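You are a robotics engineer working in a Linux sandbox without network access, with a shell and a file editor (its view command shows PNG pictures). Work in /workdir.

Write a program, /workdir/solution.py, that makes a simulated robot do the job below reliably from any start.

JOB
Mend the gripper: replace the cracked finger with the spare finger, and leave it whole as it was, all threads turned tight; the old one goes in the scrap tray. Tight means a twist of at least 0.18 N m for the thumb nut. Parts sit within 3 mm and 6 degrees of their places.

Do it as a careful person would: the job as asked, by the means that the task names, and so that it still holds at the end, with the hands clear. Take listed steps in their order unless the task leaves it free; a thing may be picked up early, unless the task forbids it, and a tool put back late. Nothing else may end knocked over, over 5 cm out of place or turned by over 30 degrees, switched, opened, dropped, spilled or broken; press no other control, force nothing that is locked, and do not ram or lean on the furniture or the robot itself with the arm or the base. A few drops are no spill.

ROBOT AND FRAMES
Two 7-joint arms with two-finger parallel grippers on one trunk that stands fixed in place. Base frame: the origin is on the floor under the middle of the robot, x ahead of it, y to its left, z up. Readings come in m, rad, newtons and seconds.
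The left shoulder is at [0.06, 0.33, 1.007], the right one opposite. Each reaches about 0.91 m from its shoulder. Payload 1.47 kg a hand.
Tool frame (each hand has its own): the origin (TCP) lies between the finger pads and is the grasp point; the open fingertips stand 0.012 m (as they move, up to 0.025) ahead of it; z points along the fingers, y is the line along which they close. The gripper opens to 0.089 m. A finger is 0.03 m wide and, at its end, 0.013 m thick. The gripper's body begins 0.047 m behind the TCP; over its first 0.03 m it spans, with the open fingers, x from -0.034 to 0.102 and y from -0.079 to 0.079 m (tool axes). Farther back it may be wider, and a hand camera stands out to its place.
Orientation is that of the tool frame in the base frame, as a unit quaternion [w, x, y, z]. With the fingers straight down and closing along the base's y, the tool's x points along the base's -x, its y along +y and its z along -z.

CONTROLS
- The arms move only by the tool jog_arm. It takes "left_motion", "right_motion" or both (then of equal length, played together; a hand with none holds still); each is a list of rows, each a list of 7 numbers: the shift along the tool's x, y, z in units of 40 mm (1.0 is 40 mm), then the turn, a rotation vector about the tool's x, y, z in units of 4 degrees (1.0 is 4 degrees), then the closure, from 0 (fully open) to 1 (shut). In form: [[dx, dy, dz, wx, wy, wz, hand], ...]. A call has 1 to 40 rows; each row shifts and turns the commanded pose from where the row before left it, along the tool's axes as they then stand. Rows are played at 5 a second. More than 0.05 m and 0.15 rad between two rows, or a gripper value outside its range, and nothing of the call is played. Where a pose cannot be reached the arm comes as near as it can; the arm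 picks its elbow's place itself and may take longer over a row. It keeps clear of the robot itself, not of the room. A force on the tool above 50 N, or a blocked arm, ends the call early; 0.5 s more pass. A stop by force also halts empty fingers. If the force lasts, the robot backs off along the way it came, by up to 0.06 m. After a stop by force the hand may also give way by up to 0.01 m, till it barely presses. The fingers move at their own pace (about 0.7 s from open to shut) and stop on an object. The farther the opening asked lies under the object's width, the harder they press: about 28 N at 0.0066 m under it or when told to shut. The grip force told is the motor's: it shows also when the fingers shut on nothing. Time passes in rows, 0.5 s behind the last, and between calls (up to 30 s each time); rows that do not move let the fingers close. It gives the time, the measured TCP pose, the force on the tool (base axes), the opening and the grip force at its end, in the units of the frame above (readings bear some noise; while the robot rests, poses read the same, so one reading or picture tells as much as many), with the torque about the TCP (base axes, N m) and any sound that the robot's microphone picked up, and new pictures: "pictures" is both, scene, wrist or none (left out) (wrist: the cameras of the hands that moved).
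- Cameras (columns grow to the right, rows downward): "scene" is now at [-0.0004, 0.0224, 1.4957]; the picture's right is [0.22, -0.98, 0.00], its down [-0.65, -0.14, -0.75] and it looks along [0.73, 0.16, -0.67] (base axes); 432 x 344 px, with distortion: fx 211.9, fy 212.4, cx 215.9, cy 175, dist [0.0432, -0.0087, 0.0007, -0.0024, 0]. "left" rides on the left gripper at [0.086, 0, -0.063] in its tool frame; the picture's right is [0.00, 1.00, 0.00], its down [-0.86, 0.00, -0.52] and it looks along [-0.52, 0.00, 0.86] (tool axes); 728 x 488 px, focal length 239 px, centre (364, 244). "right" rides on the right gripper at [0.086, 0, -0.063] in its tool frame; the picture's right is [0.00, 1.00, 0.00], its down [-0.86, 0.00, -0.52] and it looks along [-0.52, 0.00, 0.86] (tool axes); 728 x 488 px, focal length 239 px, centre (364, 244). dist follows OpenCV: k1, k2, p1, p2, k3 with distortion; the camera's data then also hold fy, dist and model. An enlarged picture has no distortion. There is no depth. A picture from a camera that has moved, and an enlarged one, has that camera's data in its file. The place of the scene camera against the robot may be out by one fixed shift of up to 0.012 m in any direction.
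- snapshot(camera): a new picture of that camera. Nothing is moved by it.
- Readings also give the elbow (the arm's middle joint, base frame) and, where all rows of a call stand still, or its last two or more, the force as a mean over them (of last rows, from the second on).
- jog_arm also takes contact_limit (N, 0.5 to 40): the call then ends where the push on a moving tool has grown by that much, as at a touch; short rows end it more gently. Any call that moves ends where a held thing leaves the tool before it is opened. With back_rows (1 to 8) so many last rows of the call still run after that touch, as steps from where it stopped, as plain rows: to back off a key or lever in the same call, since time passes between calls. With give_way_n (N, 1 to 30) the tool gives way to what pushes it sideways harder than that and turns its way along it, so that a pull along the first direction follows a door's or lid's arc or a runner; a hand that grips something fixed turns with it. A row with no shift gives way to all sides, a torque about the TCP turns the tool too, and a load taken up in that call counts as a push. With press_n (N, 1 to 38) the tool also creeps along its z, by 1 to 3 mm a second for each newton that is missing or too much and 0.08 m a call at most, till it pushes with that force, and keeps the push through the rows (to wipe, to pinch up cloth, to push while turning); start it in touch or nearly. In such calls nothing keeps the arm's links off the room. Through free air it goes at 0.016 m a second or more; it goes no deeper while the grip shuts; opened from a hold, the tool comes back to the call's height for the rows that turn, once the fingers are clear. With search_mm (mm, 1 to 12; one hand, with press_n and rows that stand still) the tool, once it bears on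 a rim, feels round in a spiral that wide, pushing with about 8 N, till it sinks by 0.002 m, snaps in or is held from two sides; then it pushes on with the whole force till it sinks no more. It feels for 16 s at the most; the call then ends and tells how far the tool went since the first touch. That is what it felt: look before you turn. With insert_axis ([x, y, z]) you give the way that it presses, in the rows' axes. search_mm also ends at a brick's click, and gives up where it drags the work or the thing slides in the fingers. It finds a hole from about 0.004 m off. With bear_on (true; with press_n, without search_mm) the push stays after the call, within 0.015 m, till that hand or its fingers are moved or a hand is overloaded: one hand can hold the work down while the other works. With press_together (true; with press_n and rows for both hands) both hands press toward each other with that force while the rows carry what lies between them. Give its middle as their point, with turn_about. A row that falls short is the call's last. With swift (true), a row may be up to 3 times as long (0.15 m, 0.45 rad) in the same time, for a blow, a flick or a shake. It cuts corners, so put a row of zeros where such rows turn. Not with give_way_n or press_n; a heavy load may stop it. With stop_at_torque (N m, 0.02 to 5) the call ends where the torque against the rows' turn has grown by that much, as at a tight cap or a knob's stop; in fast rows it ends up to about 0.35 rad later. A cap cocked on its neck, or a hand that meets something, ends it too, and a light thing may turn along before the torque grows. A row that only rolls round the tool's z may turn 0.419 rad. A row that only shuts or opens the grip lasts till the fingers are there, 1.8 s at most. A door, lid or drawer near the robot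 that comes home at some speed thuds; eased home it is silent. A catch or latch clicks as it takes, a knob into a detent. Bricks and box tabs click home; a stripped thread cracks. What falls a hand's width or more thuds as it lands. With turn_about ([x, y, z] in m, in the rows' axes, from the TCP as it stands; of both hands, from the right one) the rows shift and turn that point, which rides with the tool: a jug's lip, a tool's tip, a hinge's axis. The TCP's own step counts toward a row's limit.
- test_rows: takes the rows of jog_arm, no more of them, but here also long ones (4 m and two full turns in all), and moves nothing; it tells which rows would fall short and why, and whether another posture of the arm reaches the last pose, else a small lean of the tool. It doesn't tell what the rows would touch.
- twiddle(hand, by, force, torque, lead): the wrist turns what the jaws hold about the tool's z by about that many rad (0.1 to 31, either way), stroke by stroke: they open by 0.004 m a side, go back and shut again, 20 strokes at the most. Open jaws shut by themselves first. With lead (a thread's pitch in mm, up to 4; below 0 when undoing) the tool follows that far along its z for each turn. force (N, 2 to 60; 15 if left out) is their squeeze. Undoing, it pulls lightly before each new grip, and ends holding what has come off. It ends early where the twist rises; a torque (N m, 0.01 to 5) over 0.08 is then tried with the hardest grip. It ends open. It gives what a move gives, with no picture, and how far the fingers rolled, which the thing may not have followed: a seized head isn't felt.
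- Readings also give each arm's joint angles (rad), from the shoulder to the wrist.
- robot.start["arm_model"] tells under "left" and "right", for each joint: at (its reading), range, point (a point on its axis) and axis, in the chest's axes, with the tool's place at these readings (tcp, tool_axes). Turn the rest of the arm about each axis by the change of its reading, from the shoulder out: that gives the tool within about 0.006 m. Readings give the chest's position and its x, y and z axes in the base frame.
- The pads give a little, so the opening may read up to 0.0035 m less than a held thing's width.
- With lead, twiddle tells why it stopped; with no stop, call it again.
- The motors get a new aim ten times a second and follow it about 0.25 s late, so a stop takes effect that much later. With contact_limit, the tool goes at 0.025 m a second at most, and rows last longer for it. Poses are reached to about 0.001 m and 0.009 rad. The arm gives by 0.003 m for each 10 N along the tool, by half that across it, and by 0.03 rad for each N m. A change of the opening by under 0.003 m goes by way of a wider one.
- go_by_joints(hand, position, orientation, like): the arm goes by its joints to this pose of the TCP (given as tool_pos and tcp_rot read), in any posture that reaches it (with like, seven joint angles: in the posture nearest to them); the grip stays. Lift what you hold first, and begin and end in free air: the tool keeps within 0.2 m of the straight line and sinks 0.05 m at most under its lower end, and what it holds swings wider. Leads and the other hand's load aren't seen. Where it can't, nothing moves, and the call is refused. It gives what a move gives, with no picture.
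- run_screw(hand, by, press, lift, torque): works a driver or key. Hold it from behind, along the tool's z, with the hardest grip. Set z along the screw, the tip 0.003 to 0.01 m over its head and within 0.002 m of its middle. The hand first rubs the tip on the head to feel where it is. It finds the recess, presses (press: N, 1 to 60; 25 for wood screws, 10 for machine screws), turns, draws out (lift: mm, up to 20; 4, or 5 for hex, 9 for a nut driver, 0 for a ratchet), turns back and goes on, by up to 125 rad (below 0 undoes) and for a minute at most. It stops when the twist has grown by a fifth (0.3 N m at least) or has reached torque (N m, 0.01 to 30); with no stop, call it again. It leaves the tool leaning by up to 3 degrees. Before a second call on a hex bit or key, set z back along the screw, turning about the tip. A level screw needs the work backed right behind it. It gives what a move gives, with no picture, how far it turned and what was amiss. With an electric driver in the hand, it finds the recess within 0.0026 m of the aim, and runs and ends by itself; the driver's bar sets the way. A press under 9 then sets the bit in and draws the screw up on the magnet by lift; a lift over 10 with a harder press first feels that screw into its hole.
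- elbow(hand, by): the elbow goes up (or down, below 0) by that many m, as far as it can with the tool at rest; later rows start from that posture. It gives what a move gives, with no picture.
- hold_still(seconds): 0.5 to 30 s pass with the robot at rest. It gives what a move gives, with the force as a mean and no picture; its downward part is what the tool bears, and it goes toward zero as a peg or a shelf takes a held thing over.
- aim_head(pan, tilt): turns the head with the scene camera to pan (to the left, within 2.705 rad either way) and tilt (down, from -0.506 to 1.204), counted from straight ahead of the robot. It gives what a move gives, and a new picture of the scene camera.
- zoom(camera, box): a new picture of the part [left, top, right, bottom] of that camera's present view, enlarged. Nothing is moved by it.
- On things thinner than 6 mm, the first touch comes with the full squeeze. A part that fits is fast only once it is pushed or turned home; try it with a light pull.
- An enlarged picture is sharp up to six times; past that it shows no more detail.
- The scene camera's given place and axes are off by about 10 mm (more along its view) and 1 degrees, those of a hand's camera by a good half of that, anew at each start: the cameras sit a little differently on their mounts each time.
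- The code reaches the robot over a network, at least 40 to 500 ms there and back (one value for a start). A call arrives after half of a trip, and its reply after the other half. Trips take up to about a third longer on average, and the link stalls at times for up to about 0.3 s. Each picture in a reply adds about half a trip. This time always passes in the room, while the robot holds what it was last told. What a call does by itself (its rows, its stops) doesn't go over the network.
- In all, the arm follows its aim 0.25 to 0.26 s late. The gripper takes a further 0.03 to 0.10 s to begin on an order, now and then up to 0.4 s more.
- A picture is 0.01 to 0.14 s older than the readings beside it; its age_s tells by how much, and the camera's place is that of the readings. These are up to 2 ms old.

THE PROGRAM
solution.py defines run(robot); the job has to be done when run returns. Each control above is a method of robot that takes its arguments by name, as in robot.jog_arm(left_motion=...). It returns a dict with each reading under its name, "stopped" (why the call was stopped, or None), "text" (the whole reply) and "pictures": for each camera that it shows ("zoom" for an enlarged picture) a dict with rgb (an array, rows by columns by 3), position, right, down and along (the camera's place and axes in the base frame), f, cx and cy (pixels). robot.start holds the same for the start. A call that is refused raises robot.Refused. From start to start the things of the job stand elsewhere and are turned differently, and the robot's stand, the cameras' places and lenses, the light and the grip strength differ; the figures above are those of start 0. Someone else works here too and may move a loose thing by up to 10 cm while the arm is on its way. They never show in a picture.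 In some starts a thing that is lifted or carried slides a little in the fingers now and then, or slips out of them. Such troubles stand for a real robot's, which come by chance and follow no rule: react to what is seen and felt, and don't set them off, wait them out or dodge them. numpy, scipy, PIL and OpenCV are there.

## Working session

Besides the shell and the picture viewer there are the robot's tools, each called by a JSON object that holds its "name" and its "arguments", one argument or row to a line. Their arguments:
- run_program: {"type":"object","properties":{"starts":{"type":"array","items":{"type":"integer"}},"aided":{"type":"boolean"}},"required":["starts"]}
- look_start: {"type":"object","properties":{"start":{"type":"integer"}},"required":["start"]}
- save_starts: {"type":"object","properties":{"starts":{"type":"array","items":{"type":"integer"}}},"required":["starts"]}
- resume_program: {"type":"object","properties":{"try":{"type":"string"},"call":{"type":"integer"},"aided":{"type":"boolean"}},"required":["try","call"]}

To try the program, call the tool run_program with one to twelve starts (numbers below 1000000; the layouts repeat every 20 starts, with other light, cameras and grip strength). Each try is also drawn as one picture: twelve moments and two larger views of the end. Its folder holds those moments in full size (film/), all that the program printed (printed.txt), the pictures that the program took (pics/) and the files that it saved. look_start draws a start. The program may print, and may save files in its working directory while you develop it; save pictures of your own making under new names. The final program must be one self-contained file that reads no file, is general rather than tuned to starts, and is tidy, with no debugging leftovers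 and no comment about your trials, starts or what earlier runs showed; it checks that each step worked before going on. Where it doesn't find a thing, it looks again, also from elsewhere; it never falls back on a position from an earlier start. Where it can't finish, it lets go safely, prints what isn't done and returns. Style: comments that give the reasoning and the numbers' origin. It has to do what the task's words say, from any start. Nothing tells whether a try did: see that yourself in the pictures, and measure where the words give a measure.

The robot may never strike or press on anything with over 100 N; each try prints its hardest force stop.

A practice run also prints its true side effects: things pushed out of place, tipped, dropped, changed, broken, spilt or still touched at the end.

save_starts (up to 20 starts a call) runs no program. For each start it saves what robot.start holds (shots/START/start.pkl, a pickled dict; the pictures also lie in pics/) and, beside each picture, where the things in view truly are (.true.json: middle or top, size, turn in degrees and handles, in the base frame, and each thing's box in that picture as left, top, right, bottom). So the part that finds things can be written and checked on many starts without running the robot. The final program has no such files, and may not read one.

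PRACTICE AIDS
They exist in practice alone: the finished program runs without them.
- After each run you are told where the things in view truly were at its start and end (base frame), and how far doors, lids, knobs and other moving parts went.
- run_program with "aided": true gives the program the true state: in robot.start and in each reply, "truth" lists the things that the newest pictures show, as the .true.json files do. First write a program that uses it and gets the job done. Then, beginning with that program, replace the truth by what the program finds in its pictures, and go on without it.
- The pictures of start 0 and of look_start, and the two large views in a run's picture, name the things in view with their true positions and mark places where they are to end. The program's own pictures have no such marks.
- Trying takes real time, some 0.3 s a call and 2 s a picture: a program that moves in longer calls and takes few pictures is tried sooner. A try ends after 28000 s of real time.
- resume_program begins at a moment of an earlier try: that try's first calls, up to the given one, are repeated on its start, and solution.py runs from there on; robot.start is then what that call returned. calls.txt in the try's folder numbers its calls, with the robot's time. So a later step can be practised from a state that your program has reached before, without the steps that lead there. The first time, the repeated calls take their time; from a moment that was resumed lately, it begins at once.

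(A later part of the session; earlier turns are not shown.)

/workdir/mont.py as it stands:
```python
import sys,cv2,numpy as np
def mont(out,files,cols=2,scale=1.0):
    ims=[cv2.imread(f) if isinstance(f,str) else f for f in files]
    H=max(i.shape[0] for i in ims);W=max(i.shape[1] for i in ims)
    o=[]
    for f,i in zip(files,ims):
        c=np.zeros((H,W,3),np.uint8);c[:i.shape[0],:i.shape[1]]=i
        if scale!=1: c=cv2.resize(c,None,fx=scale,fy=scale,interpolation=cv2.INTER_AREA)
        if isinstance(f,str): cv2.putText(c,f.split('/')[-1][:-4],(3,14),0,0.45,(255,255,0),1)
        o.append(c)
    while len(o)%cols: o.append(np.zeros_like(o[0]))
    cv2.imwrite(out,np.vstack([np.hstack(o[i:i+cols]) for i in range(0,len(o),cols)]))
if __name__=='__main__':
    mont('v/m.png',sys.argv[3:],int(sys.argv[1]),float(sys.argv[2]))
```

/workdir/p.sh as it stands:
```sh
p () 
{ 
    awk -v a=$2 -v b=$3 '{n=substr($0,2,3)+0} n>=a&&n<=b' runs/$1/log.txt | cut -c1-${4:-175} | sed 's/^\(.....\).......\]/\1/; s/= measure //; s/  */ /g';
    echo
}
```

{"name": "run_program", "arguments": {
  "starts": [108,109,110,111,112,113,114,115,116,117,118,119]
}}

```text
start 108: the program ran to its end; ended at 603 s after 189 calls; force stops 0; side effects: none; picture: runs/034_start108/film.png
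truly, at the start (base frame, m): orange finger middle [0.62, 0.036, 0.794], turned -90.0 degrees; clamp collar middle [0.657, 0.036, 0.804], turned -90.0 degrees; spare finger middle [0.737, -0.185, 0.746], turned 130.0 degrees; clamp collar middle [0.657, -0.036, 0.804], turned -90.0 degrees; thumb nut middle [0.657, 0.036, 0.817], turned -90.0 degrees; thumb nut middle [0.657, -0.036, 0.817], turned -90.0 degrees; cracked finger middle [0.621, -0.036, 0.794], turned -90.0 degrees; scrap tray top [0.66, 0.24, 0.744], turned 90.0 degrees; scrap tray middle [0.66, 0.24, 0.754], turned -90.0 degrees
truly, at the end (base frame, m): orange finger middle [0.62, 0.036, 0.794], turned -90.0 degrees; spare finger middle [0.621, -0.036, 0.794], turned -89.0 degrees; clamp collar middle [0.658, -0.036, 0.804], turned -72.0 degrees; thumb nut middle [0.657, 0.036, 0.817], turned -90.0 degrees; thumb nut middle [0.657, -0.036, 0.817], turned 154.0 degrees; cracked finger middle [0.662, 0.238, 0.75], turned -90.0 degrees; scrap tray top [0.66, 0.24, 0.744], turned 90.0 degrees; scrap tray middle [0.66, 0.24, 0.754], turned -90.0 degrees
The gripper is mended.

start 109: the program ran to its end; ended at 636 s after 228 calls; force stops 0; side effects: none; picture: runs/034_start109/film.png
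truly, at the start (base frame, m): orange finger middle [0.62, 0.036, 0.794], turned -90.0 degrees; clamp collar middle [0.657, 0.036, 0.804], turned -90.0 degrees; spare finger middle [0.718, -0.199, 0.746], turned 125.0 degrees; clamp collar middle [0.657, -0.036, 0.804], turned -90.0 degrees; thumb nut middle [0.657, 0.036, 0.817], turned -90.0 degrees; thumb nut middle [0.657, -0.036, 0.817], turned -90.0 degrees; cracked finger middle [0.621, -0.036, 0.794], turned -90.0 degrees; scrap tray top [0.66, 0.24, 0.744], turned 90.0 degrees; scrap tray middle [0.66, 0.24, 0.754], turned -90.0 degrees
truly, at the end (base frame, m): orange finger middle [0.62, 0.036, 0.794], turned -90.0 degrees; spare finger middle [0.621, -0.036, 0.794], turned -90.0 degrees; clamp collar middle [0.658, -0.036, 0.804], turned -72.0 degrees; thumb nut middle [0.657, 0.036, 0.817], turned -90.0 degrees; thumb nut middle [0.657, -0.036, 0.817], turned 163.0 degrees; cracked finger middle [0.663, 0.242, 0.75], turned -90.0 degrees; scrap tray top [0.66, 0.24, 0.744], turned 90.0 degrees; scrap tray middle [0.66, 0.24, 0.754], turned -90.0 degrees
The gripper is mended.

start 110: the program ran to its end; ended at 675 s after 186 calls; force stops 0; side effects: none; picture: runs/034_start110/film.png
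truly, at the start (base frame, m): orange finger middle [0.62, 0.036, 0.794], turned -90.0 degrees; clamp collar middle [0.657, 0.036, 0.804], turned -90.0 degrees; spare finger middle [0.596, -0.26, 0.746], turned -83.0 degrees; clamp collar middle [0.657, -0.036, 0.804], turned -90.0 degrees; thumb nut middle [0.657, 0.036, 0.817], turned -90.0 degrees; thumb nut middle [0.657, -0.036, 0.817], turned -90.0 degrees; cracked finger middle [0.621, -0.036, 0.794], turned -90.0 degrees; scrap tray top [0.66, 0.24, 0.744], turned 90.0 degrees
truly, at the end (base frame, m): orange finger middle [0.62, 0.036, 0.794], turned -90.0 degrees; spare finger middle [0.621, -0.036, 0.794], turned -90.0 degrees; clamp collar middle [0.656, -0.036, 0.804], turned -93.0 degrees; thumb nut middle [0.657, 0.036, 0.817], turned -90.0 degrees; thumb nut middle [0.657, -0.036, 0.817], turned 173.0 degrees; cracked finger middle [0.663, 0.239, 0.75], turned -90.0 degrees; scrap tray top [0.66, 0.24, 0.744], turned 90.0 degrees; scrap tray middle [0.66, 0.24, 0.754], turned -90.0 degrees
The gripper is mended.

start 111: the program ran to its end; ended at 583 s after 166 calls; force stops 0; side effects: none; picture: runs/034_start111/film.png
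truly, at the start (base frame, m): orange finger middle [0.671, 0.036, 0.794], turned -90.0 degrees; clamp collar middle [0.707, 0.036, 0.804], turned -90.0 degrees; spare finger middle [0.584, -0.113, 0.746], turned -107.0 degrees; clamp collar middle [0.707, -0.036, 0.804], turned -90.0 degrees; thumb nut middle [0.707, 0.036, 0.817], turned -90.0 degrees; thumb nut middle [0.707, -0.036, 0.817], turned -90.0 degrees; cracked finger middle [0.671, -0.036, 0.794], turned -90.0 degrees; scrap tray top [0.71, 0.24, 0.744], turned 90.0 degrees
truly, at the end (base frame, m): orange finger middle [0.671, 0.036, 0.794], turned -90.0 degrees; spare finger middle [0.671, -0.036, 0.794], turned -90.0 degrees; clamp collar middle [0.707, -0.036, 0.804], turned -91.0 degrees; thumb nut middle [0.707, 0.036, 0.817], turned -90.0 degrees; thumb nut middle [0.707, -0.036, 0.817], turned -175.0 degrees; cracked finger middle [0.711, 0.24, 0.75], turned -90.0 degrees; scrap tray top [0.71, 0.24, 0.744], turned 90.0 degrees
The gripper is mended.

start 112: the program ran to its end; ended at 596 s after 165 calls; force stops 0; side effects: none; picture: runs/034_start112/film.png
truly, at the start (base frame, m): orange finger middle [0.62, 0.086, 0.794], turned -90.0 degrees; clamp collar middle [0.657, 0.086, 0.804], turned -90.0 degrees; spare finger middle [0.574, -0.115, 0.746], turned -42.0 degrees; clamp collar middle [0.657, 0.014, 0.804], turned -90.0 degrees; thumb nut middle [0.657, 0.086, 0.817], turned -90.0 degrees; thumb nut middle [0.657, 0.014, 0.817], turned -90.0 degrees; cracked finger middle [0.62, 0.014, 0.794], turned -90.0 degrees; scrap tray top [0.66, 0.29, 0.744], turned 90.0 degrees
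truly, at the end (base frame, m): orange finger middle [0.62, 0.086, 0.794], turned -90.0 degrees; spare finger middle [0.621, 0.014, 0.794], turned -90.0 degrees; clamp collar middle [0.657, 0.015, 0.804], turned -106.0 degrees; thumb nut middle [0.657, 0.086, 0.817], turned -90.0 degrees; thumb nut middle [0.657, 0.014, 0.817], turned 167.0 degrees; cracked finger middle [0.662, 0.29, 0.75], turned -90.0 degrees; scrap tray top [0.66, 0.29, 0.744], turned 90.0 degrees; scrap tray middle [0.66, 0.29, 0.754], turned -90.0 degrees
The gripper is mended.

start 113: the program ran to its end; ended at 640 s after 173 calls; force stops 0; side effects: none; picture: runs/034_start113/film.png
truly, at the start (base frame, m): orange finger middle [0.621, -0.064, 0.794], turned -90.0 degrees; clamp collar middle [0.657, -0.064, 0.804], turned -90.0 degrees; spare finger middle [0.552, -0.017, 0.746], turned 14.0 degrees; clamp collar middle [0.657, -0.136, 0.804], turned -90.0 degrees; thumb nut middle [0.657, -0.064, 0.817], turned -90.0 degrees; thumb nut middle [0.657, -0.136, 0.817], turned -90.0 degrees; cracked finger middle [0.621, -0.136, 0.794], turned -90.0 degrees; scrap tray top [0.66, 0.14, 0.744], turned 90.0 degrees
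truly, at the end (base frame, m): orange finger middle [0.621, -0.064, 0.794], turned -90.0 degrees; spare finger middle [0.62, -0.136, 0.794], turned -91.0 degrees; clamp collar middle [0.657, -0.135, 0.804], turned -62.0 degrees; thumb nut middle [0.657, -0.064, 0.817], turned -90.0 degrees; thumb nut middle [0.657, -0.136, 0.817], turned -160.0 degrees; cracked finger middle [0.661, 0.139, 0.75], turned -90.0 degrees; scrap tray top [0.66, 0.14, 0.744], turned 90.0 degrees
The gripper is mended.

start 114: the program ran to its end; ended at 711 s after 199 calls; force stops 0; side effects: none; picture: runs/034_start114/film.png
truly, at the start (base frame, m): orange finger middle [0.62, 0.036, 0.794], turned -90.0 degrees; clamp collar middle [0.657, 0.036, 0.804], turned -90.0 degrees; spare finger middle [0.701, -0.208, 0.746], turned 104.0 degrees; clamp collar middle [0.657, -0.036, 0.804], turned -90.0 degrees; thumb nut middle [0.657, 0.036, 0.817], turned -90.0 degrees; thumb nut middle [0.657, -0.036, 0.817], turned -90.0 degrees; cracked finger middle [0.621, -0.036, 0.794], turned -90.0 degrees; scrap tray top [0.66, 0.24, 0.744], turned 90.0 degrees; scrap tray middle [0.66, 0.24, 0.754], turned -90.0 degrees
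truly, at the end (base frame, m): orange finger middle [0.62, 0.036, 0.794], turned -90.0 degrees; spare finger middle [0.62, -0.036, 0.794], turned -91.0 degrees; clamp collar middle [0.657, -0.035, 0.804], turned -72.0 degrees; thumb nut middle [0.657, 0.036, 0.817], turned -90.0 degrees; thumb nut middle [0.657, -0.036, 0.817], turned 165.0 degrees; cracked finger middle [0.665, 0.243, 0.75], turned -90.0 degrees; scrap tray top [0.66, 0.24, 0.744], turned 90.0 degrees; scrap tray middle [0.66, 0.24, 0.754], turned -90.0 degrees
The gripper is mended.

start 115: the program ran to its end; ended at 504 s after 214 calls; force stops 0; side effects: none; picture: runs/034_start115/film.png
truly, at the start (base frame, m): orange finger middle [0.62, 0.136, 0.794], turned -90.0 degrees; clamp collar middle [0.657, 0.136, 0.804], turned -90.0 degrees; spare finger middle [0.621, -0.16, 0.746], turned 76.0 degrees; clamp collar middle [0.657, 0.064, 0.804], turned -90.0 degrees; thumb nut middle [0.657, 0.136, 0.817], turned -90.0 degrees; thumb nut middle [0.657, 0.064, 0.817], turned -90.0 degrees; cracked finger middle [0.62, 0.064, 0.794], turned -90.0 degrees; scrap tray top [0.538, 0.062, 0.744], turned 1.0 degrees; scrap tray middle [0.538, 0.062, 0.754], turned -179.0 degrees
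truly, at the end (base frame, m): orange finger middle [0.62, 0.136, 0.794], turned -90.0 degrees; spare finger middle [0.62, 0.064, 0.794], turned -90.0 degrees; clamp collar middle [0.658, 0.064, 0.804], turned -135.0 degrees; thumb nut middle [0.657, 0.136, 0.817], turned -90.0 degrees; thumb nut middle [0.66, 0.063, 0.824], turned -158.0 degrees; cracked finger middle [0.535, 0.063, 0.75], turned 0.0 degrees; scrap tray top [0.538, 0.062, 0.744], turned 1.0 degrees
Stopped, as the thumb nut is not seen on its stud. Not done: turn the thumb nut tight.

start 116: the program ran to its end; ended at 785 s after 370 calls; force stops 0; side effects: none; picture: runs/034_start116/film.png
truly, at the start (base frame, m): orange finger middle [0.464, -0.413, 0.794], turned -135.0 degrees; clamp collar middle [0.49, -0.439, 0.804], turned -135.0 degrees; spare finger middle [0.425, -0.362, 0.746], turned 147.0 degrees; clamp collar middle [0.439, -0.49, 0.804], turned -135.0 degrees; thumb nut middle [0.49, -0.439, 0.817], turned -135.0 degrees; thumb nut middle [0.439, -0.49, 0.817], turned -135.0 degrees; cracked finger middle [0.413, -0.464, 0.794], turned -135.0 degrees; scrap tray top [0.636, -0.297, 0.744], turned 45.0 degrees
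truly, at the end (base frame, m): orange finger middle [0.464, -0.413, 0.794], turned -135.0 degrees; clamp collar middle [0.49, -0.439, 0.804], turned -135.0 degrees; spare finger middle [0.413, -0.464, 0.794], turned -135.0 degrees; clamp collar middle [0.439, -0.49, 0.804], turned -112.0 degrees; thumb nut middle [0.49, -0.439, 0.817], turned -135.0 degrees; thumb nut middle [0.25, -1.03, 0.753], turned -109.0 degrees; cracked finger middle [0.639, -0.294, 0.75], turned 45.0 degrees; scrap tray top [0.636, -0.297, 0.744], turned 45.0 degrees; scrap tray middle [0.636, -0.297, 0.754], turned -135.0 degrees
Searching, as the cracked finger slipped out.
Searching, as the thumb nut slipped out.
Searching, as the thumb nut slipped out.
Stopped, as the thumb nut was not found. Not done: put the thumb nut on; turn the thumb nut tight.

start 117: the program ran to its end; ended at 710 s after 272 calls; force stops 0; side effects: none; picture: runs/034_start117/film.png
truly, at the start (base frame, m): orange finger middle [0.62, 0.036, 0.794], turned -90.0 degrees; clamp collar middle [0.657, 0.036, 0.804], turned -90.0 degrees; spare finger middle [0.56, -0.244, 0.746], turned -147.0 degrees; clamp collar middle [0.657, -0.036, 0.804], turned -90.0 degrees; thumb nut middle [0.657, 0.036, 0.817], turned -90.0 degrees; thumb nut middle [0.657, -0.036, 0.817], turned -90.0 degrees; cracked finger middle [0.621, -0.036, 0.794], turned -90.0 degrees; scrap tray top [0.66, 0.24, 0.744], turned 90.0 degrees; scrap tray middle [0.66, 0.24, 0.754], turned -90.0 degrees
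truly, at the end (base frame, m): orange finger middle [0.62, 0.036, 0.794], turned -90.0 degrees; spare finger middle [0.62, -0.036, 0.794], turned -90.0 degrees; clamp collar middle [0.658, -0.036, 0.804], turned -71.0 degrees; thumb nut middle [0.657, 0.036, 0.817], turned -90.0 degrees; thumb nut middle [0.657, -0.036, 0.817], turned 12.0 degrees; cracked finger middle [0.661, 0.239, 0.75], turned -90.0 degrees; scrap tray top [0.66, 0.24, 0.744], turned 90.0 degrees; scrap tray middle [0.66, 0.24, 0.754], turned -90.0 degrees
Searching, as the thumb nut slipped out.
Searching, as the thumb nut slipped out.
The gripper is mended.

start 118: the program ran to its end; ended at 586 s after 201 calls; force stops 0; side effects: none; picture: runs/034_start118/film.png
truly, at the start (base frame, m): orange finger middle [0.621, 0.036, 0.794], turned -90.0 degrees; clamp collar middle [0.657, 0.036, 0.804], turned -90.0 degrees; spare finger middle [0.672, -0.193, 0.746], turned 80.0 degrees; clamp collar middle [0.657, -0.036, 0.804], turned -90.0 degrees; thumb nut middle [0.657, 0.036, 0.817], turned -90.0 degrees; thumb nut middle [0.657, -0.036, 0.817], turned -90.0 degrees; cracked finger middle [0.621, -0.036, 0.794], turned -90.0 degrees; scrap tray top [0.66, 0.24, 0.744], turned 90.0 degrees
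truly, at the end (base frame, m): orange finger middle [0.621, 0.036, 0.794], turned -90.0 degrees; spare finger middle [0.621, -0.036, 0.794], turned -91.0 degrees; clamp collar middle [0.657, -0.036, 0.804], turned -93.0 degrees; thumb nut middle [0.657, 0.036, 0.817], turned -90.0 degrees; thumb nut middle [0.657, -0.036, 0.817], turned -173.0 degrees; cracked finger middle [0.66, 0.238, 0.75], turned -91.0 degrees; scrap tray top [0.66, 0.24, 0.744], turned 90.0 degrees; scrap tray middle [0.66, 0.24, 0.754], turned -90.0 degrees
The gripper is mended.

start 119: the program ran to its end; ended at 645 s after 341 calls; force stops 0; side effects: none; picture: runs/034_start119/film.png
truly, at the start (base frame, m): orange finger middle [0.621, 0.036, 0.794], turned -90.0 degrees; clamp collar middle [0.657, 0.036, 0.804], turned -90.0 degrees; spare finger middle [0.698, -0.152, 0.746], turned -111.0 degrees; clamp collar middle [0.657, -0.036, 0.804], turned -90.0 degrees; thumb nut middle [0.657, 0.036, 0.817], turned -90.0 degrees; thumb nut middle [0.657, -0.036, 0.817], turned -90.0 degrees; cracked finger middle [0.621, -0.036, 0.794], turned -90.0 degrees; scrap tray top [0.66, 0.24, 0.744], turned 90.0 degrees
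truly, at the end (base frame, m): orange finger middle [0.621, 0.036, 0.794], turned -90.0 degrees; clamp collar middle [0.657, 0.036, 0.804], turned -90.0 degrees; spare finger middle [0.698, -0.152, 0.746], turned -111.0 degrees; clamp collar middle [0.638, -0.22, 0.744], turned -84.0 degrees; thumb nut middle [0.657, 0.036, 0.817], turned -90.0 degrees; thumb nut middle [0.579, -0.119, 0.749], turned -110.0 degrees; cracked finger middle [0.557, -0.18, 0.746], turned -91.0 degrees; scrap tray top [0.66, 0.24, 0.744], turned 90.0 degrees; scrap tray middle [0.66, 0.24, 0.754], turned -90.0 degrees
Stopped, as the cracked finger could not be put in the scrap tray. Not done: put the cracked finger in the scrap tray; fit the spare finger; put the collar on; put the thumb nut on; turn the thumb nut tight.
```

```bash
cd /workdir; python3 summ.py runs/034_* | cut -c1-1100
```

```text
034_start108 189 none@10:spa tw-14 tw-14 tw-9.off P:colR P:craL P:spaR OFF@79 [ 2.2 -1.5 4.5] 0.007 none@90:thu none@94:col P:spaR P:colR T@127(z105) P:thuR T@153(z103) SLID@156[ 1.8 -0.  -0.3]0 tw14. tw14. tw7.8! tw0.0! OFF@188 [-6.  3.6 -2.7] 0.008 | gri0.90 spa0.81 thu0.82 col0.87 cra0.66 tray0.42
034_start109 228 none@10:spa tw-14 tw-14 tw-3. T@43(z98) T@46(z98) T@49(z98) T@52(z98) T@61(z98) T@64(z98) T@67(z98) P:colR P:craL P:spaR none@128:col P:spaR P:colR T@161(z101) T@167(z101) P:thuR T@190(z100) tw14. tw14. tw7.8! tw0.0! | gri0.90 spa0.80 thu0.17 col0.80 cra0.87 tray0.43
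034_start110 186 none@10:spa none@14:spa tw-14 tw-14 tw-6. T@45(z98) T@48(z98) T@51(z98) P:colR P:craL P:spaR SLID@106[-0.5 -0.1  0.8]-5 T@110(z104) P:colR OFF@137 [-1.5 0.4 -4.3] 0.002 P:thuR T@150(z101) tw14. tw14. tw7.8! tw0.3! | gri0.90 spa0.71 thu0.87 col0.93 cra0.75 tray0.41
034_start111 166 tw-14 tw-14 tw-8.off none@39:spa P:colR P:craL P:spaR T@89(z83) WIGGLE@92  P:colR P:thuR tw14. tw14. tw7.8! tw0.0! | gri0.90 spa0.80 thu0.78 col0.87 cra0.90 tray0.56
034_start112 165 tw-14 tw-14 tw-8. T@39(z100) P:colL OFF@63 [-1.1 0.4 -4.5] 0.002 P:craL P:spaR P:colL P:thuL SLID@127[ 0.2 -0.1  3.1]0 tw14. tw14. tw8.0! tw0.0! | gri0.85 spa0.80 thu0.79 col0.88 cra0.87 tray0.45
034_start113 173 tw-14 tw-14 tw-6. T@39(z99) T@42(z99) P:colR P:craL OFF@70 [-0.7 2.7 -4.1] 0.008 P:spaR T@97(z81) WIGGLE@100  P:colR OFF@123 [-2.7 0.1 -5.2] 0.005 P:thuR T@137(z102) tw14. tw14. tw7.7! tw0.3! | gri0.91 spa0.69 thu0.82 col0.96 cra0.84 tray0.47
034_start114 199 none@10:spa tw-14 tw-14 OFF@31 [-1.5 -3.3 -3.2] 0.006 tw-6. T@43(z101) T@46(z101) T@49(z101) P:colR none@70:thu P:craL P:spaR OFF@97 [ 3. -1.8 4.3] 0.008 none@106:thu P:spaR T@122(z83) WIGGLE@125 OFF@130 [-2. -3.8 -6.8] 0.022 P:colR P:thuR T@161(z101) tw14. tw14. tw7.8! tw0.0! | gri0.90 spa0.72 thu0.92 col0.91 cra0.78 tray0.47
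034_start115 214 none@10:spa none@13:spa tw-14 tw-14 tw-4. T@48(z98) T@51(z98) T@54(z98) T@57(z98) T@66(z100) T@69(z100) none@75:tray P:colL none@90:tray P:craR OFF@98 [-3.4 -0.4 -4.6] 0.007 P:spaR P:spaL OFF@131 [ 5.8 -1.7 0.9] 0.008 OFF@133 [-2.1 1. -4. ] 0.003 T@142(z85) WIGGLE@145  P:colL P:colL T@167(z102) T@173(z100) P:thuL none@205:thu none@208:thu none@211:thu | gri0.90 spa0.80 thu0.73 col0.74 cra0.78 tray0.40
034_start116 370 tw-14 tw-14 tw-7. T@39(z97) none@46:spa P:colR none@62:spa P:craR  SOUND@75 RECOVER@76 none@84:cra none@88:cra DRAG@93 T@97(z40) none@104:cra DRAG@109 T@113(z40) P:craR/12 T@126(z36) DRAG@127 none@130:gri T@131(z37) none@140:thu P:craR T@159(z35) P:spaR T@177(z28) P:spaR T@192(z99) P:colR T@215(z88) P:thuR  RECOVER@231 tilt@239:thu180 P:thuR/23 tilt@242:thu180 tilt@246:thu180 tilt@247:thu180 none@249:thu inspFail@249  RECOVER@251 P:thuR T@270(z101) none@278:thu none@290:thu none@297:thu none@300:thu none@304:thu none@307:thu none@311:thu none@314:thu none@317:thu none@323:thu none@326:thu none@336:thu none@342:thu none@345:thu OFF@346 [-2.  2.9 -5.6] 0.011 none@361:thu none@364:thu none@368:thu | gri0.60 spa0.69 thu0.82 col0.29 cra0.76 tray0.38
034_start117 272 tw-14 tw-14 tw-5. T@41(z100) T@44(z100) T@47(z100) T@50(z98) T@59(z100)  RECOVER@65 none@77:thu tilt@84:thu90 P:colR tilt@94:thu90 none@96:spa P:craL P:thuR/23 tilt@156:thu90 tilt@160:thu87 none@164:spa SLID@165[ 0.6  0.  -1.6]3 P:spaR P:colR P:thuR  RECOVER@212 P:thuR OFF@227 [ 5.1 -1.7 3. ] 0.002 tw14. tw14. tw7.8! tw0.0! | gri0.91 spa0.77 thu0.79 col0.88 cra0.31 tray0.43
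034_start118 201 tw-14 tw-14 tw-6. T@39(z101) T@42(z100) P:colR none@63:thu none@68:thu P:craL P:spaR none@107:thu none@112:thu P:spaR P:colR P:thuR T@163(z101) tw14. tw14. tw7.8! tw0.0! | gri0.85 spa0.78 thu0.86 col0.93 cra0.72 tray0.29
034_start119 341 NOCAL@1 tw-14 tw-14 tw-7. T@39(z100) P:colR P:craL NOCAL@69 none@72:gri none@110:cra OFF@113 [ 3.4 -0.3 3.5] 0.006 P:craL NOCAL@119 none@122:gri P:craL NOCAL@131 P:craL NOCAL@142 none@161:cra P:craL NOCAL@170 none@173:gri P:craL NOCAL@181 P:craL NOCAL@194 P:craL/23 NOCAL@248 P:craL/23 NOCAL@259 P:craL NOCAL@270 P:craL NOCAL@277 P:craR P:craR none@313:tray P:craL NOCAL@318 P:craL NOCAL@324 P:craL NOCAL@335 | gri0.91 spa0.62 thu0.90 col0.77 cra0.56 tray0.52
```

```bash
cd /workdir && . ./p.sh; p 034_start119 60 130 200 | sed 's/ q \[[^]]*\]//' | grep -v "calibrate\|> find\|gripper" | cut -c1-150 | head -70
```

```text
[ 60 252.6] right spare finger 0.84 [ 75.4 -129.3 -0. ] y-20.5 t0.1
[ 61 252.6] right collar 1.00 [ -21.2 -183.4 36.3] y11.2 t0.4
[ 61 252.6] = inspect right True [-0.6 0. 26.9] pitch 0.5
[ 62 258.4] jog r ri=20 co=6 [ -17.2 -184.6 27.5] y10.7 t179.1 F [0 1 0] w 22.9 
[ 63 259.7] jog r ri=2 [ -17.2 -184.6 27.7] y10.7 t179.1 F [-1 0 0] w 36.9 
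[ 64 260.7] jog r ri=2 [ -17.9 -183. 61.6] y10.8 t179.2 F [ 0 0 -1] w 36.9 
[ 65 260.7] right collar 0.98 [ -17.9 -183. 0.1] y10.7 t0.0
[ 65 260.7] > bring cracked finger in the scrap tray
[ 65 260.7] > pick cracked finger in the scrap tray
[ 65 260.7] = plan_grasp cracked finger in the scrap tray left [-28.9 -0.2 74.8] y0.0 t180.0 open 0.036
[ 66 266.0] jog r ri=21 [-275.7 -354.7 307.1] y-11.3 t180.0 F [0 1 0] w 36.9 
[ 67 267.1] go_ r [-275.9 -355.2 305.8] y-11.1 t180.0 F [0 0 0] w 36.9 
[ 68 273.1] jog l le=27 [-28.1 0.1 172. ] y-32.3 t174.3 F [0 0 1] w 88.8 
[ 70 275.2] jog l le=2 [-28.2 0.4 170.7] y-32.5 t174.4 F [1 0 0] w 36.6 
[ 71 277.2] jog l le=6 [-28.6 -0.6 90.3] y-0.0 t179.8 F [0 1 0] w 36.6 
[110 277.2] left cracked finger s0.27 0.06 0.29 s0.25 s0.23 s0.34 0.21 0.38 s0.32 0.00 0.54 s0.30 0.45 0.47 None
[111 311.9] jog l le=29 [-279.3 426.1 304.8] y11.5 t179.9 F [ 0 0 -1] w 36.6 
[112 312.9] go_ l [-278.4 424.4 307. ] y11.7 t179.9 F [0 0 0] w 36.6 
[113 319.3] jog r ri=25 [ 3.5 -0.4 173.5] y26.3 t174.0 F [0 0 1] w 36.9 
[113 319.3] = OFF [ 3.4 -0.3 3.5] 0.006
[114 319.3] right cracked finger 0.92 [ 0.5 -0.1 48.9] y-0.0 t3.4
[114 319.3] > pick cracked finger in the scrap tray
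[114 319.3] = plan_grasp cracked finger in the scrap tray left [-28.8 0. 73.1] y-0.0 t180.0 open 0.036
[115 326.2] jog r ri=25 [-279.2 -353.9 306.1] y-11.1 t179.6 F [ 0 -1 0] w 36.9 
[116 327.0] go_ r [-276.2 -355.2 307.3] y-11.1 t179.9 F [0 0 0] w 36.9 
[117 333.9] jog l le=27 [-28.9 0.3 169.4] y-32.4 t174.5 F [ 0 0 -1] w 36.6 
[118 336.0] jog l le=2 [-29.2 1. 168.5] y-32.4 t174.5 F [-1 -1 0] w 88.7 
[120 338.1] jog l le=2 [-29.7 0.5 168.6] y-32.4 t174.5 F [ 0 0 -1] w 35.6 
[121 339.9] jog l le=6 [-28.8 0.4 92.2] y0.1 t179.6 F [0 0 0] w 35.6 
[128 339.9] left cracked finger 0.29 s0.29 0.29 0.33 s0.20 s0.18 s0.28 0.11 0.09 s0.25 s0.25 s0.45 0.20 0.87 [ 5.6 -3.9 67.1] y0.5 t3.2
[128 339.9] > pick cracked finger in the scrap tray
[128 339.9] = plan_grasp cracked finger in the scrap tray left [-23.7 -4.1 91.4] y0.5 t180.0 open 0.036
[129 347.7] jog l le=6 [-23.9 -4.2 171.8] y-33.1 t174.4 F [ 1 0 -2] w 35.6 
[130 349.1] jog l le=2 [-24. -5.1 170.7] y-33.0 t174.4 F [0 0 1] w 88.8 
```

```bash
cd /workdir && ls runs/034_start119 | head -12; grep calibrate runs/034_start119/log.txt | head -5; python3 mont.py 2 1.0 runs/034_start119/fit001.jpg runs/034_start119/fit002.jpg runs/034_start119/fit069.jpg runs/034_start119/fit119.jpg
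```

```text
calls.txt
film
film.png
fit001.jpg
fit001.pkl
fit002.jpg
fit002.pkl
fit008.jpg
fit008.pkl
fit011.jpg
fit011.pkl
fit014.jpg
[  1    0.0] = calibrate left False [ 86.    1.4 -63.2]
[  2    0.0] = calibrate right True [ 90.7  -2.2 -68.2]
[  6   15.4] = calibrate right True [ 90.7  -2.2 -68.2]
[ 69  273.1] = calibrate left False [ 86.    1.4 -63.2]
[113  319.3] = calibrate right True [ 90.7  -2.2 -68.2]
```

View /workdir/v/m.png

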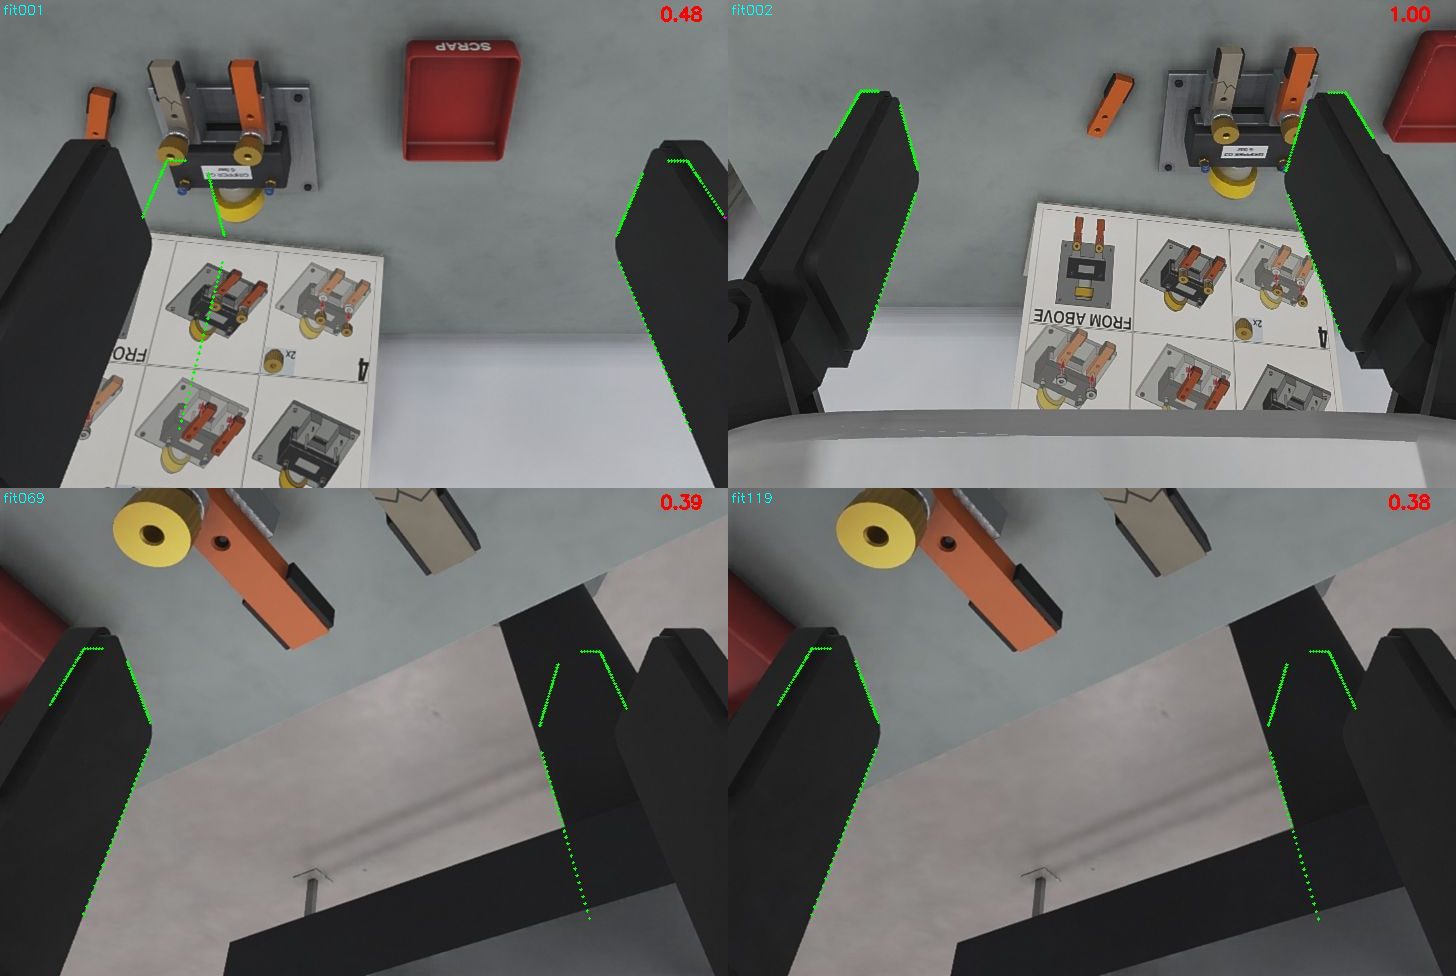

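```bash
cd /workdir && ls runs/034_start119/pics | head -8; cat runs/034_start119/pics/000_left.json; echo; cat runs/034_start119/pics/000_right.json; echo; cat runs/034_start119/pics/001*.json;echo; for d in runs/0[23][0-9]_*; do grep -h "^\[  [12] .*calibrate" $d/log.txt 2>/dev/null | sed "s|^.*calibrate|${d##*_}|"; done | sort -u | awk '{k=$1" "$2; if(!(k in s)){s[k]=1; print}}' | tr '\n' ';' | cut -c1-5000
```

```text
000_left.json
000_left.png
000_right.json
000_right.png
000_scene.json
000_scene.png
001_zoom.json
001_zoom.png
{"position": [0.2736, 0.1565, 1.1568], "right": [0.0002, 1.0, -0.001], "down": [0.8557, 0.0004, 0.5175], "along": [0.5175, -0.0009, -0.8557], "f": 238.8, "cx": 364.0, "cy": 244.0, "age_s": 0.089}
{"position": [0.267, -0.1701, 1.1711], "right": [0.0021, 1.0, 0.0008], "down": [0.8561, -0.0022, 0.5168], "along": [0.5168, -0.0005, -0.8561], "f": 238.8, "cx": 364.0, "cy": 244.0, "age_s": 0.105}
{"position": [0.2736, 0.1565, 1.1567], "right": [0.0007, 1.0, -0.0008], "down": [0.8556, -0.0002, 0.5177], "along": [0.5177, -0.001, -0.8556], "f": 499.6, "cx": 370.3, "cy": -18.5, "age_s": 0.098}
start0 left True [ 90.9  -0.4 -65.4];start0 right True [ 80.7   2.6 -62.1];start1 left True [ 77.2   2.7 -50.8];start1 right True [ 83.    2.1 -70.9];start10 left True [ 83.    0.6 -58.5];start10 right True [ 97.   -0.7 -71.7];start100 left True [ 89.    0.3 -62.2];start100 right True [ 89.7  -5.7 -74.3];start101 left True [ 85.9  -2.  -76.8];start101 right True [ 87.4   2.8 -59.7];start102 left True [ 85.9  -0.3 -69.9];start102 right True [ 93.9   2.8 -70. ];start103 left True [ 92.    4.8 -72.5];start103 right True [ 85.   -5.3 -64.9];start104 left True [ 86.5  -2.9 -57.9];start104 right True [ 79.9   5.5 -53.7];start105 left True [ 81.1  -0.6 -50.4];start105 right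 True [ 91.6   2.8 -72.5];start106 left True [ 84.9  -1.1 -65.8];start106 right True [ 83.2  -4.1 -59.2];start107 left True [ 89.9 -11.8 -66.2];start107 right True [ 87.3  -6.8 -63.6];start108 left True [ 87.6  -0.2 -69.9];start108 right True [ 91.3   3.8 -59.8];start109 left True [ 92.8  -2.4 -63.4];start109 right True [ 86.4   0.4 -60.6];start11 left True [ 89.2  -1.8 -74.1];start11 right True [ 88.4  -4.  -65.3];start110 left True [ 78.2   3.7 -59.9];start110 right True [ 90.1   2.1 -65.5];start111 left True [ 98.    1.6 -70.8];start111 right True [ 85.2  -1.8 -64.6];start112 left True [ 86.1  -2.7 -59.3];start112 right True [ 79.1   1.1 -59.9];start113 left True [ 84.5  -1.2 -63. ];start113 right True [ 87.5   6.1 -58.2];start114 left True [ 86.    9.  -58.7];start114 right True [ 84.9  -8.6 -63.5];start115 left True [ 81.4   0.9 -66.1];start115 right True [ 85.9   4.  -66.1];start116 left True [ 84.6  -1.4 -71. ];start116 right True [ 88.2   3.9 -59.6];start117 left True [ 83.1  -2.9 -63.3];start117 right True [ 90.2   1.3 -62.1];start118 left True [ 87.3   0.4 -64. ];start118 right True [ 81.3   0.7 -62.1];start119 left False [ 86.    1.4 -63.2];start119 right True [ 90.7  -2.2 -68.2];start12 left True [ 87.2  -0.6 -51.5];start12 right True [ 91.3   2.5 -76.2];start13 left True [ 90.6   2.4 -58.7];start13 right True [ 82.4  -2.7 -65. ];start15 left True [ 83.   -2.1 -57.7];start15 right True [ 81.4   1.2 -65.1];start16 left True [ 80.3  -0.4 -64.1];start16 right True [ 87.7   2.4 -55.9];start2 left True [ 86.8   1.5 -62.6];start2 right True [ 88.2  -4.6 -70.2];start3 left True [ 84.8   5.3 -54.3];start3 right True [ 85.3  -0.5 -58.2];start4 left True [ 87.8   0.4 -63.1];start4 right True [ 81.9   0.3 -54.2];start5 left True [ 78.1   2.1 -62.4];start5 right True [ 85.7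   6.8 -61.8];start6 left True [ 83.1  -1.9 -67.5];start6 right True [ 87.9   0.  -66. ];start7 left True [ 85.4  -1.4 -55.2];start7 right True [ 90.7  -2.5 -64.2];start8 left True [ 93.    0.2 -72.2];start8 right True [ 90.1  -5.4 -63.7];start9 left True [ 88.6  -2.6 -61.2];start9 right True [ 85.2   1.3 -62.3];
```

```bash
cd /workdir && . ./p.sh; p 034_start115 184 214 200 | sed 's/ q \[[^]]*\]//' | grep -v "calibrate\|> find" | cut -c1-170; ls runs/034_start115/fit19[5-9]* runs/034_start115/fit20*.jpg
```

```text
[184 468.4] left gripper 0.93 [-0.5 36.3 -0. ] y-0.3 t0.3
[185 468.4] left collar 0.74 [-0.7 0.1 59. ] y0.2 t4.3
[185 468.4] > bring thumb nut on the stud
[185 468.4] > pick thumb nut on the stud
[185 468.4] = plan_grasp thumb nut on the stud left [ -40.8 -143.1 25.7] y-13.6 t180.0 open 0.042
[186 470.6] jog l le=2 [ 0. 1.2 96.4] y0.3 t178.3 F [0 0 0] w 41.5 
[187 473.3] jog l le=10 [ -38.5 -144.2 62.3] y-13.5 t179.8 F [ 0 0 -1] w 41.5 
[188 473.3] left thumb nut 1.00 [ -37.9 -142.8 -0.5] y-36.8 t0.1
[189 478.2] jog l le=19 co=6 [ -37.6 -143.6 26.5] y-13.6 t179.8 F [0 0 0] w 41.5 
[190 479.6] jog l le=2 [ -38.5 -144.2 26.3] y-14.0 t179.7 F [-1 0 -1] w 25.5 
[191 481.3] jog l le=5 co=6 [ -38.4 -142.2 34.8] y-14.0 t179.7 F [0 0 0] w 25.5 
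[191 481.3] > place left on the stud
[191 481.3] > deliver left on the stud
[192 481.3] left thumb nut 0.92 [ -40.1 -141.9 8.2] y-13.9 t0.4
[192 481.3] = inspect left True [-1.7 -0. 26.5] pitch -0.2
[193 484.6] jog l le=11 [ -0.6 0.9 109.9] y0.1 t179.8 F [0 0 1] w 25.5 
[194 484.6] left gripper 0.93 [ 0.5 36.9 -0.6] y-0.3 t0.2
[195 484.6] left thumb nut 0.93 [-2.3 0.3 84. ] y0.1 t0.3
[195 484.6] = inspect left True [-1.6 -0. 26.5] pitch -0.2
[196 487.9] jog l le=9 co=6 [ 3.1 -0.4 101. ] y0.1 t179.8 F [-2 -1 3] w 25.5 
[197 487.9] left gripper 0.93 [-0.2 36.7 -0.5] y-0.2 t0.2
[198 487.9] left thumb nut 0.93 [ 2.1 -0.9 75. ] y0.1 t0.3
[198 487.9] = inspect left True [-1.7 0. 26.5] pitch -0.1
[199 489.9] jog l le=2 [ 2.9 -1. 98.8] y0.1 t179.8 F [-1 0 0] w 39.6 
[200 490.9] jog l le=2 [ 5.5 -0.6 124.7] y0.2 t179.7 F [0 0 0] w 39.6 
[201 490.9] left gripper 0.92 [ 1.3 35.4 -0.3] y-0.1 t0.2
[202 490.9] left thumb nut 0.99 [ 2.7 -1. 74.8] y0.2 t5.2
[202 490.9] > tighten
[203 492.8] jog l le=2 [ 6.7 -3.8 124.9] y0.2 t179.7 F [ 0 -1 0] w 39.6 
[204 492.8] left gripper 0.94 [ 0.9 35.8 -0.5] y-0.1 t0.2
[205 492.8] left thumb nut 0.36 None
[206 494.3] jog l le=1 [ 5. -4.7 134. ] y0.2 t179.7 F [0 1 0] w 39.6 
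[207 494.3] left gripper 0.93 [-0.2 36.2 -0.7] y-0.1 t0.2
[208 494.3] left thumb nut 0.32 None
[209 495.8] jog l le=1 [ 5.9 -4.3 144.2] y0.2 t179.7 F [0 0 0] w 39.6 
[210 495.8] left gripper 0.90 [ 0.5 36.5 -0.5] y-0.1 t0.2
[211 495.8] left thumb nut 0.36 None
[212 497.4] jog l le=1 [ 5.1 -4.4 153.4] y0.2 t179.8 F [0 0 0] w 39.6 
[213 503.1] jog l le=25 [-276. 329.6 309.5] y11.0 t179.6 F [-1 0 -1] w 39.6 
[214 504.2] go_ l [-275.8 328.1 308.7] y10.9 t179.7 F [0 0 1] w 39.6 
[214 504.2] stud [657.4 64.4 739.6] 0.28327097844384536

runs/034_start115/fit195.jpg
runs/034_start115/fit195.pkl
runs/034_start115/fit197.jpg
runs/034_start115/fit197.pkl
runs/034_start115/fit198.jpg
runs/034_start115/fit198.pkl
runs/034_start115/fit201.jpg
runs/034_start115/fit202.jpg
runs/034_start115/fit204.jpg
runs/034_start115/fit205.jpg
runs/034_start115/fit207.jpg
runs/034_start115/fit208.jpg
```

```bash
cd /workdir && . ./p.sh; p 034_start116 220 300 200 | sed 's/ q \[[^]]*\]//' | grep -v "calibrate\|> find" | cut -c1-170
```

```text
[220 536.4] jog r ri=1 [ -0.2 -1.3 101.1] y-0.5 t179.8 F [0 0 1] w 36.8 
[221 536.4] right gripper 0.94 [-0.1 36. 0.2] y-0.3 t0.3
[222 536.4] right collar 0.88 [-0. -0.2 59.9] y-0.5 t4.0
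[222 536.4] > bring thumb nut on the stud
[222 536.4] > pick thumb nut on the stud
[222 536.4] = plan_grasp thumb nut on the stud right [ 0.1 -100.1 27. ] y8.1 t180.0 open 0.042
[223 538.7] jog r ri=2 [ 0.1 -1.5 101. ] y-0.5 t179.8 F [-1 0 0] w 42.0 
[224 541.0] jog r ri=8 [ -0.1 -98.1 62. ] y8.2 t179.8 F [-1 0 1] w 42.0 
[225 541.0] right thumb nut 1.00 [ 0.2 -101.1 -0.4] y7.4 t0.0
[226 546.2] jog r ri=20 co=6 [ 0.7 -101.5 25.5] y8.2 t179.8 F [-1 0 0] w 42.0 
[227 547.6] jog r ri=2 [ -0. -101.2 25.2] y8.3 t179.9 F [0 0 3] w 24.9 
[228 549.3] jog r ri=5 co=6 [ 1.5 -101.4 33.5] y8.3 t179.8 F [0 0 0] w 24.9 
[228 549.3] > place right on the stud
[228 549.3] > deliver right on the stud
[229 549.3] right thumb nut 0.89 [ 1.4 -101.4 7.3] y8.3 t0.1
[229 549.3] = inspect right True [-0.1 0.1 26.3] pitch 0.1
[230 552.3] jog r ri=10 [ -1.4 -30.7 113.3] y2.4 t179.7 F [0 1 1] w 0.1 stopped in row 10 (right hand): the held thing left the tool
[231 553.6] > recover thumb nut right
[232 555.0] jog r ri=2 [ -0.4 -31.4 113.3] y2.2 t179.6 F [ 0 -1 0] w 4.1 
[233 555.9] jog r ri=1 [ -0.5 -33.7 134.7] y2.2 t179.7 F [0 1 0] w 4.1 
[234 557.5] jog r ri=2 [ -0.5 -33.8 134.7] y2.2 t179.7 F [ 0 0 -1] w 60.2 
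[239 557.5] right thumb nut 0.10 0.11 s0.56 0.42 0.70 s0.05 s0.04 s0.59 0.86 [-82.9 -85.8 17.9] y44.9 t180.0
[239 557.5] > pick thumb nut on the stud
[239 557.5] = plan_grasp thumb nut on the stud right [-72.6 -87.6 30.8] y-10.0 t157.1 open 0.042
[240 562.4] jog r ri=2 [ -0.5 -33.8 134.7] y2.2 t179.7 F [0 0 0] w 42.3 
[241 565.0] jog r ri=9 [-71.8 -85.9 66.5] y-10.0 t156.9 F [0 0 1] w 42.3 
[242 565.0] right thumb nut 0.86 [-83.5 -85.3 18. ] y44.9 t179.9
[243 570.0] jog r ri=19 co=6 [-74.5 -87.4 32.3] y-10.0 t157.5 F [1 0 0] w 42.3 
[244 571.5] jog r ri=2 [-74.3 -87.4 32.5] y-10.0 t157.5 F [ 0 0 -1] w 26.1 
[245 573.3] jog r ri=5 co=6 [-72.7 -86.7 40.2] y-10.1 t157.6 F [ 0 -1 -1] w 26.1 
[245 573.3] > place right on the stud
[245 573.3] > deliver right on the stud
[246 573.3] right thumb nut 0.89 [-82. -85.1 25.5] y170.0 t179.8
[246 573.3] = inspect right True [-3.1 0. 17.2] pitch 157.8
[246 573.3] > deliver right on the bench
[247 573.3] right thumb nut 0.88 [-82. -85.1 25.5] y170.0 t179.9
[247 573.3] = inspect right True [-3.1 0. 17.2] pitch 157.8
[248 579.4] jog r ri=20 [ -74.2 -123.1 43. ] y53.1 t119.7 F [0 0 0] w 25.2 
[249 579.4] right thumb nut 0.14 0.24 None
[249 579.4] = inspect right False [-3.1 0. 17.2] pitch 157.8
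[250 581.4] jog r ri=9 co=6 [ -74.3 -122.9 43. ] y52.9 t119.9 F [-1 0 0] w 0.0 stopped in row 1 (right hand): the held thing left the tool
[251 582.6] > recover thumb nut right
[252 584.1] jog r ri=2 [ -74.3 -122.9 42.9] y52.9 t119.9 F [0 0 0] w 3.7 
[253 585.4] jog r ri=2 [ -75.1 -121.1 78.4] y52.8 t120.0 F [ 0 1 -1] w 3.7 
[254 587.0] jog r ri=2 [ -74. -122.9 79. ] y52.9 t119.9 F [0 0 1] w 59.5 
[259 587.0] right thumb nut 0.11 0.09 0.00 s0.70 0.82 [ -75.5 -122.8 0.4] y44.9 t0.0
[259 587.0] > pick thumb nut on the stud
[259 587.0] = plan_grasp thumb nut on the stud right [ -75.5 -122.8 27.4] y5.9 t180.0 open 0.042
[260 591.0] jog r ri=2 [ -74. -122.9 79. ] y52.9 t119.9 F [0 0 1] w 42.1 
[261 595.6] jog r ri=15 [ -75.5 -122.8 61.2] y5.9 t179.7 F [0 0 0] w 42.1 
[262 595.6] right thumb nut 1.00 [ -76.8 -123.6 -0.1] y44.9 t0.0
[263 600.6] jog r ri=19 co=6 [ -76.6 -123.2 24.4] y6.0 t179.6 F [1 0 0] w 42.1 
[264 602.0] jog r ri=2 [ -76.4 -123.3 24.5] y6.0 t179.6 F [-1 0 0] w 25.9 
[265 603.7] jog r ri=5 co=6 [ -76.8 -123.3 35.3] y6.0 t179.6 F [ 0 0 -1] w 25.9 
[265 603.7] > place right on the stud
[265 603.7] > deliver right on the stud
[266 603.7] right thumb nut 0.97 [ -76. -123.3 9.6] y6.0 t0.3
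[266 603.7] = inspect right True [ 0.6 0. 25.8] pitch 0.3
[267 607.0] jog r ri=10 [ -1. 0. 110.9] y-0.2 t179.5 F [ 0 -1 0] w 25.9 
[268 607.0] right gripper 0.93 [-0.3 36.4 0.3] y-0.2 t0.3
[269 607.0] right thumb nut 0.95 [ 0.1 0.1 85.1] y-0.2 t0.5
[269 607.0] = inspect right True [ 0.6 0.1 25.8] pitch 0.4
[270 610.2] jog r ri=8 co=6 [ 0.8 -1.5 101.4] y0.3 t179.5 F [0 0 0] w 26.0 stopped in row 8 (right hand): TOUCH
[272 611.5] right gripper 0.93 [-0.7 36. 0.8] y-0.2 t0.3
[273 611.5] right thumb nut 0.96 [ 2.2 -1.1 75.1] y0.3 t0.3
[273 611.5] = inspect right True [ 0.5 0.1 25.7] pitch 0.5
[274 613.7] jog r ri=2 [ 0.9 -1.4 101.4] y0.3 t179.5 F [0 0 0] w 39.9 
[275 614.7] jog r ri=1 [ -0.7 -1.9 123.3] y0.3 t179.4 F [0 0 0] w 39.9 
[276 614.7] right gripper 0.94 [-0.5 35.8 0.3] y-0.2 t0.4
[278 614.7] right thumb nut s0.01 s0.00 s0.15 s0.13 s0.08 s0.12 s0.09 s0.07 s0.18 s0.17 s0.14 s0.23 s0.21 s0.20 None
[279 620.7] jog r ri=5 [ 3. -1.6 172.6] y21.5 t174.6 F [0 0 0] w 39.9 
[290 620.7] right thumb nut 0.17 0.19 0.20 s0.18 s0.14 s0.29 0.21 0.18 0.31 s0.28 0.19 0.21 0.25 s0.16 None
[291 630.7] jog r ri=4 [-20.9 37.2 169.9] y27.9 t174.2 F [0 0 0] w 39.9 
[297 630.7] right thumb nut s0.30 0.21 0.23 s0.08 s0.07 s0.24 s0.18 s0.13 s0.31 0.19 0.30 0.12 s0.17 s0.13 None
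[298 639.7] jog r ri=12 [ -19. -164.1 166.3] y-1.4 t173.9 F [0 0 0] w 39.9 
[300 639.7] right thumb nut s0.02 s0.00 s0.10 s0.08 s0.03 s0.10 s0.06 s0.04 s0.11 s0.09 s0.08 s0.11 s0.11 s0.10 None
```

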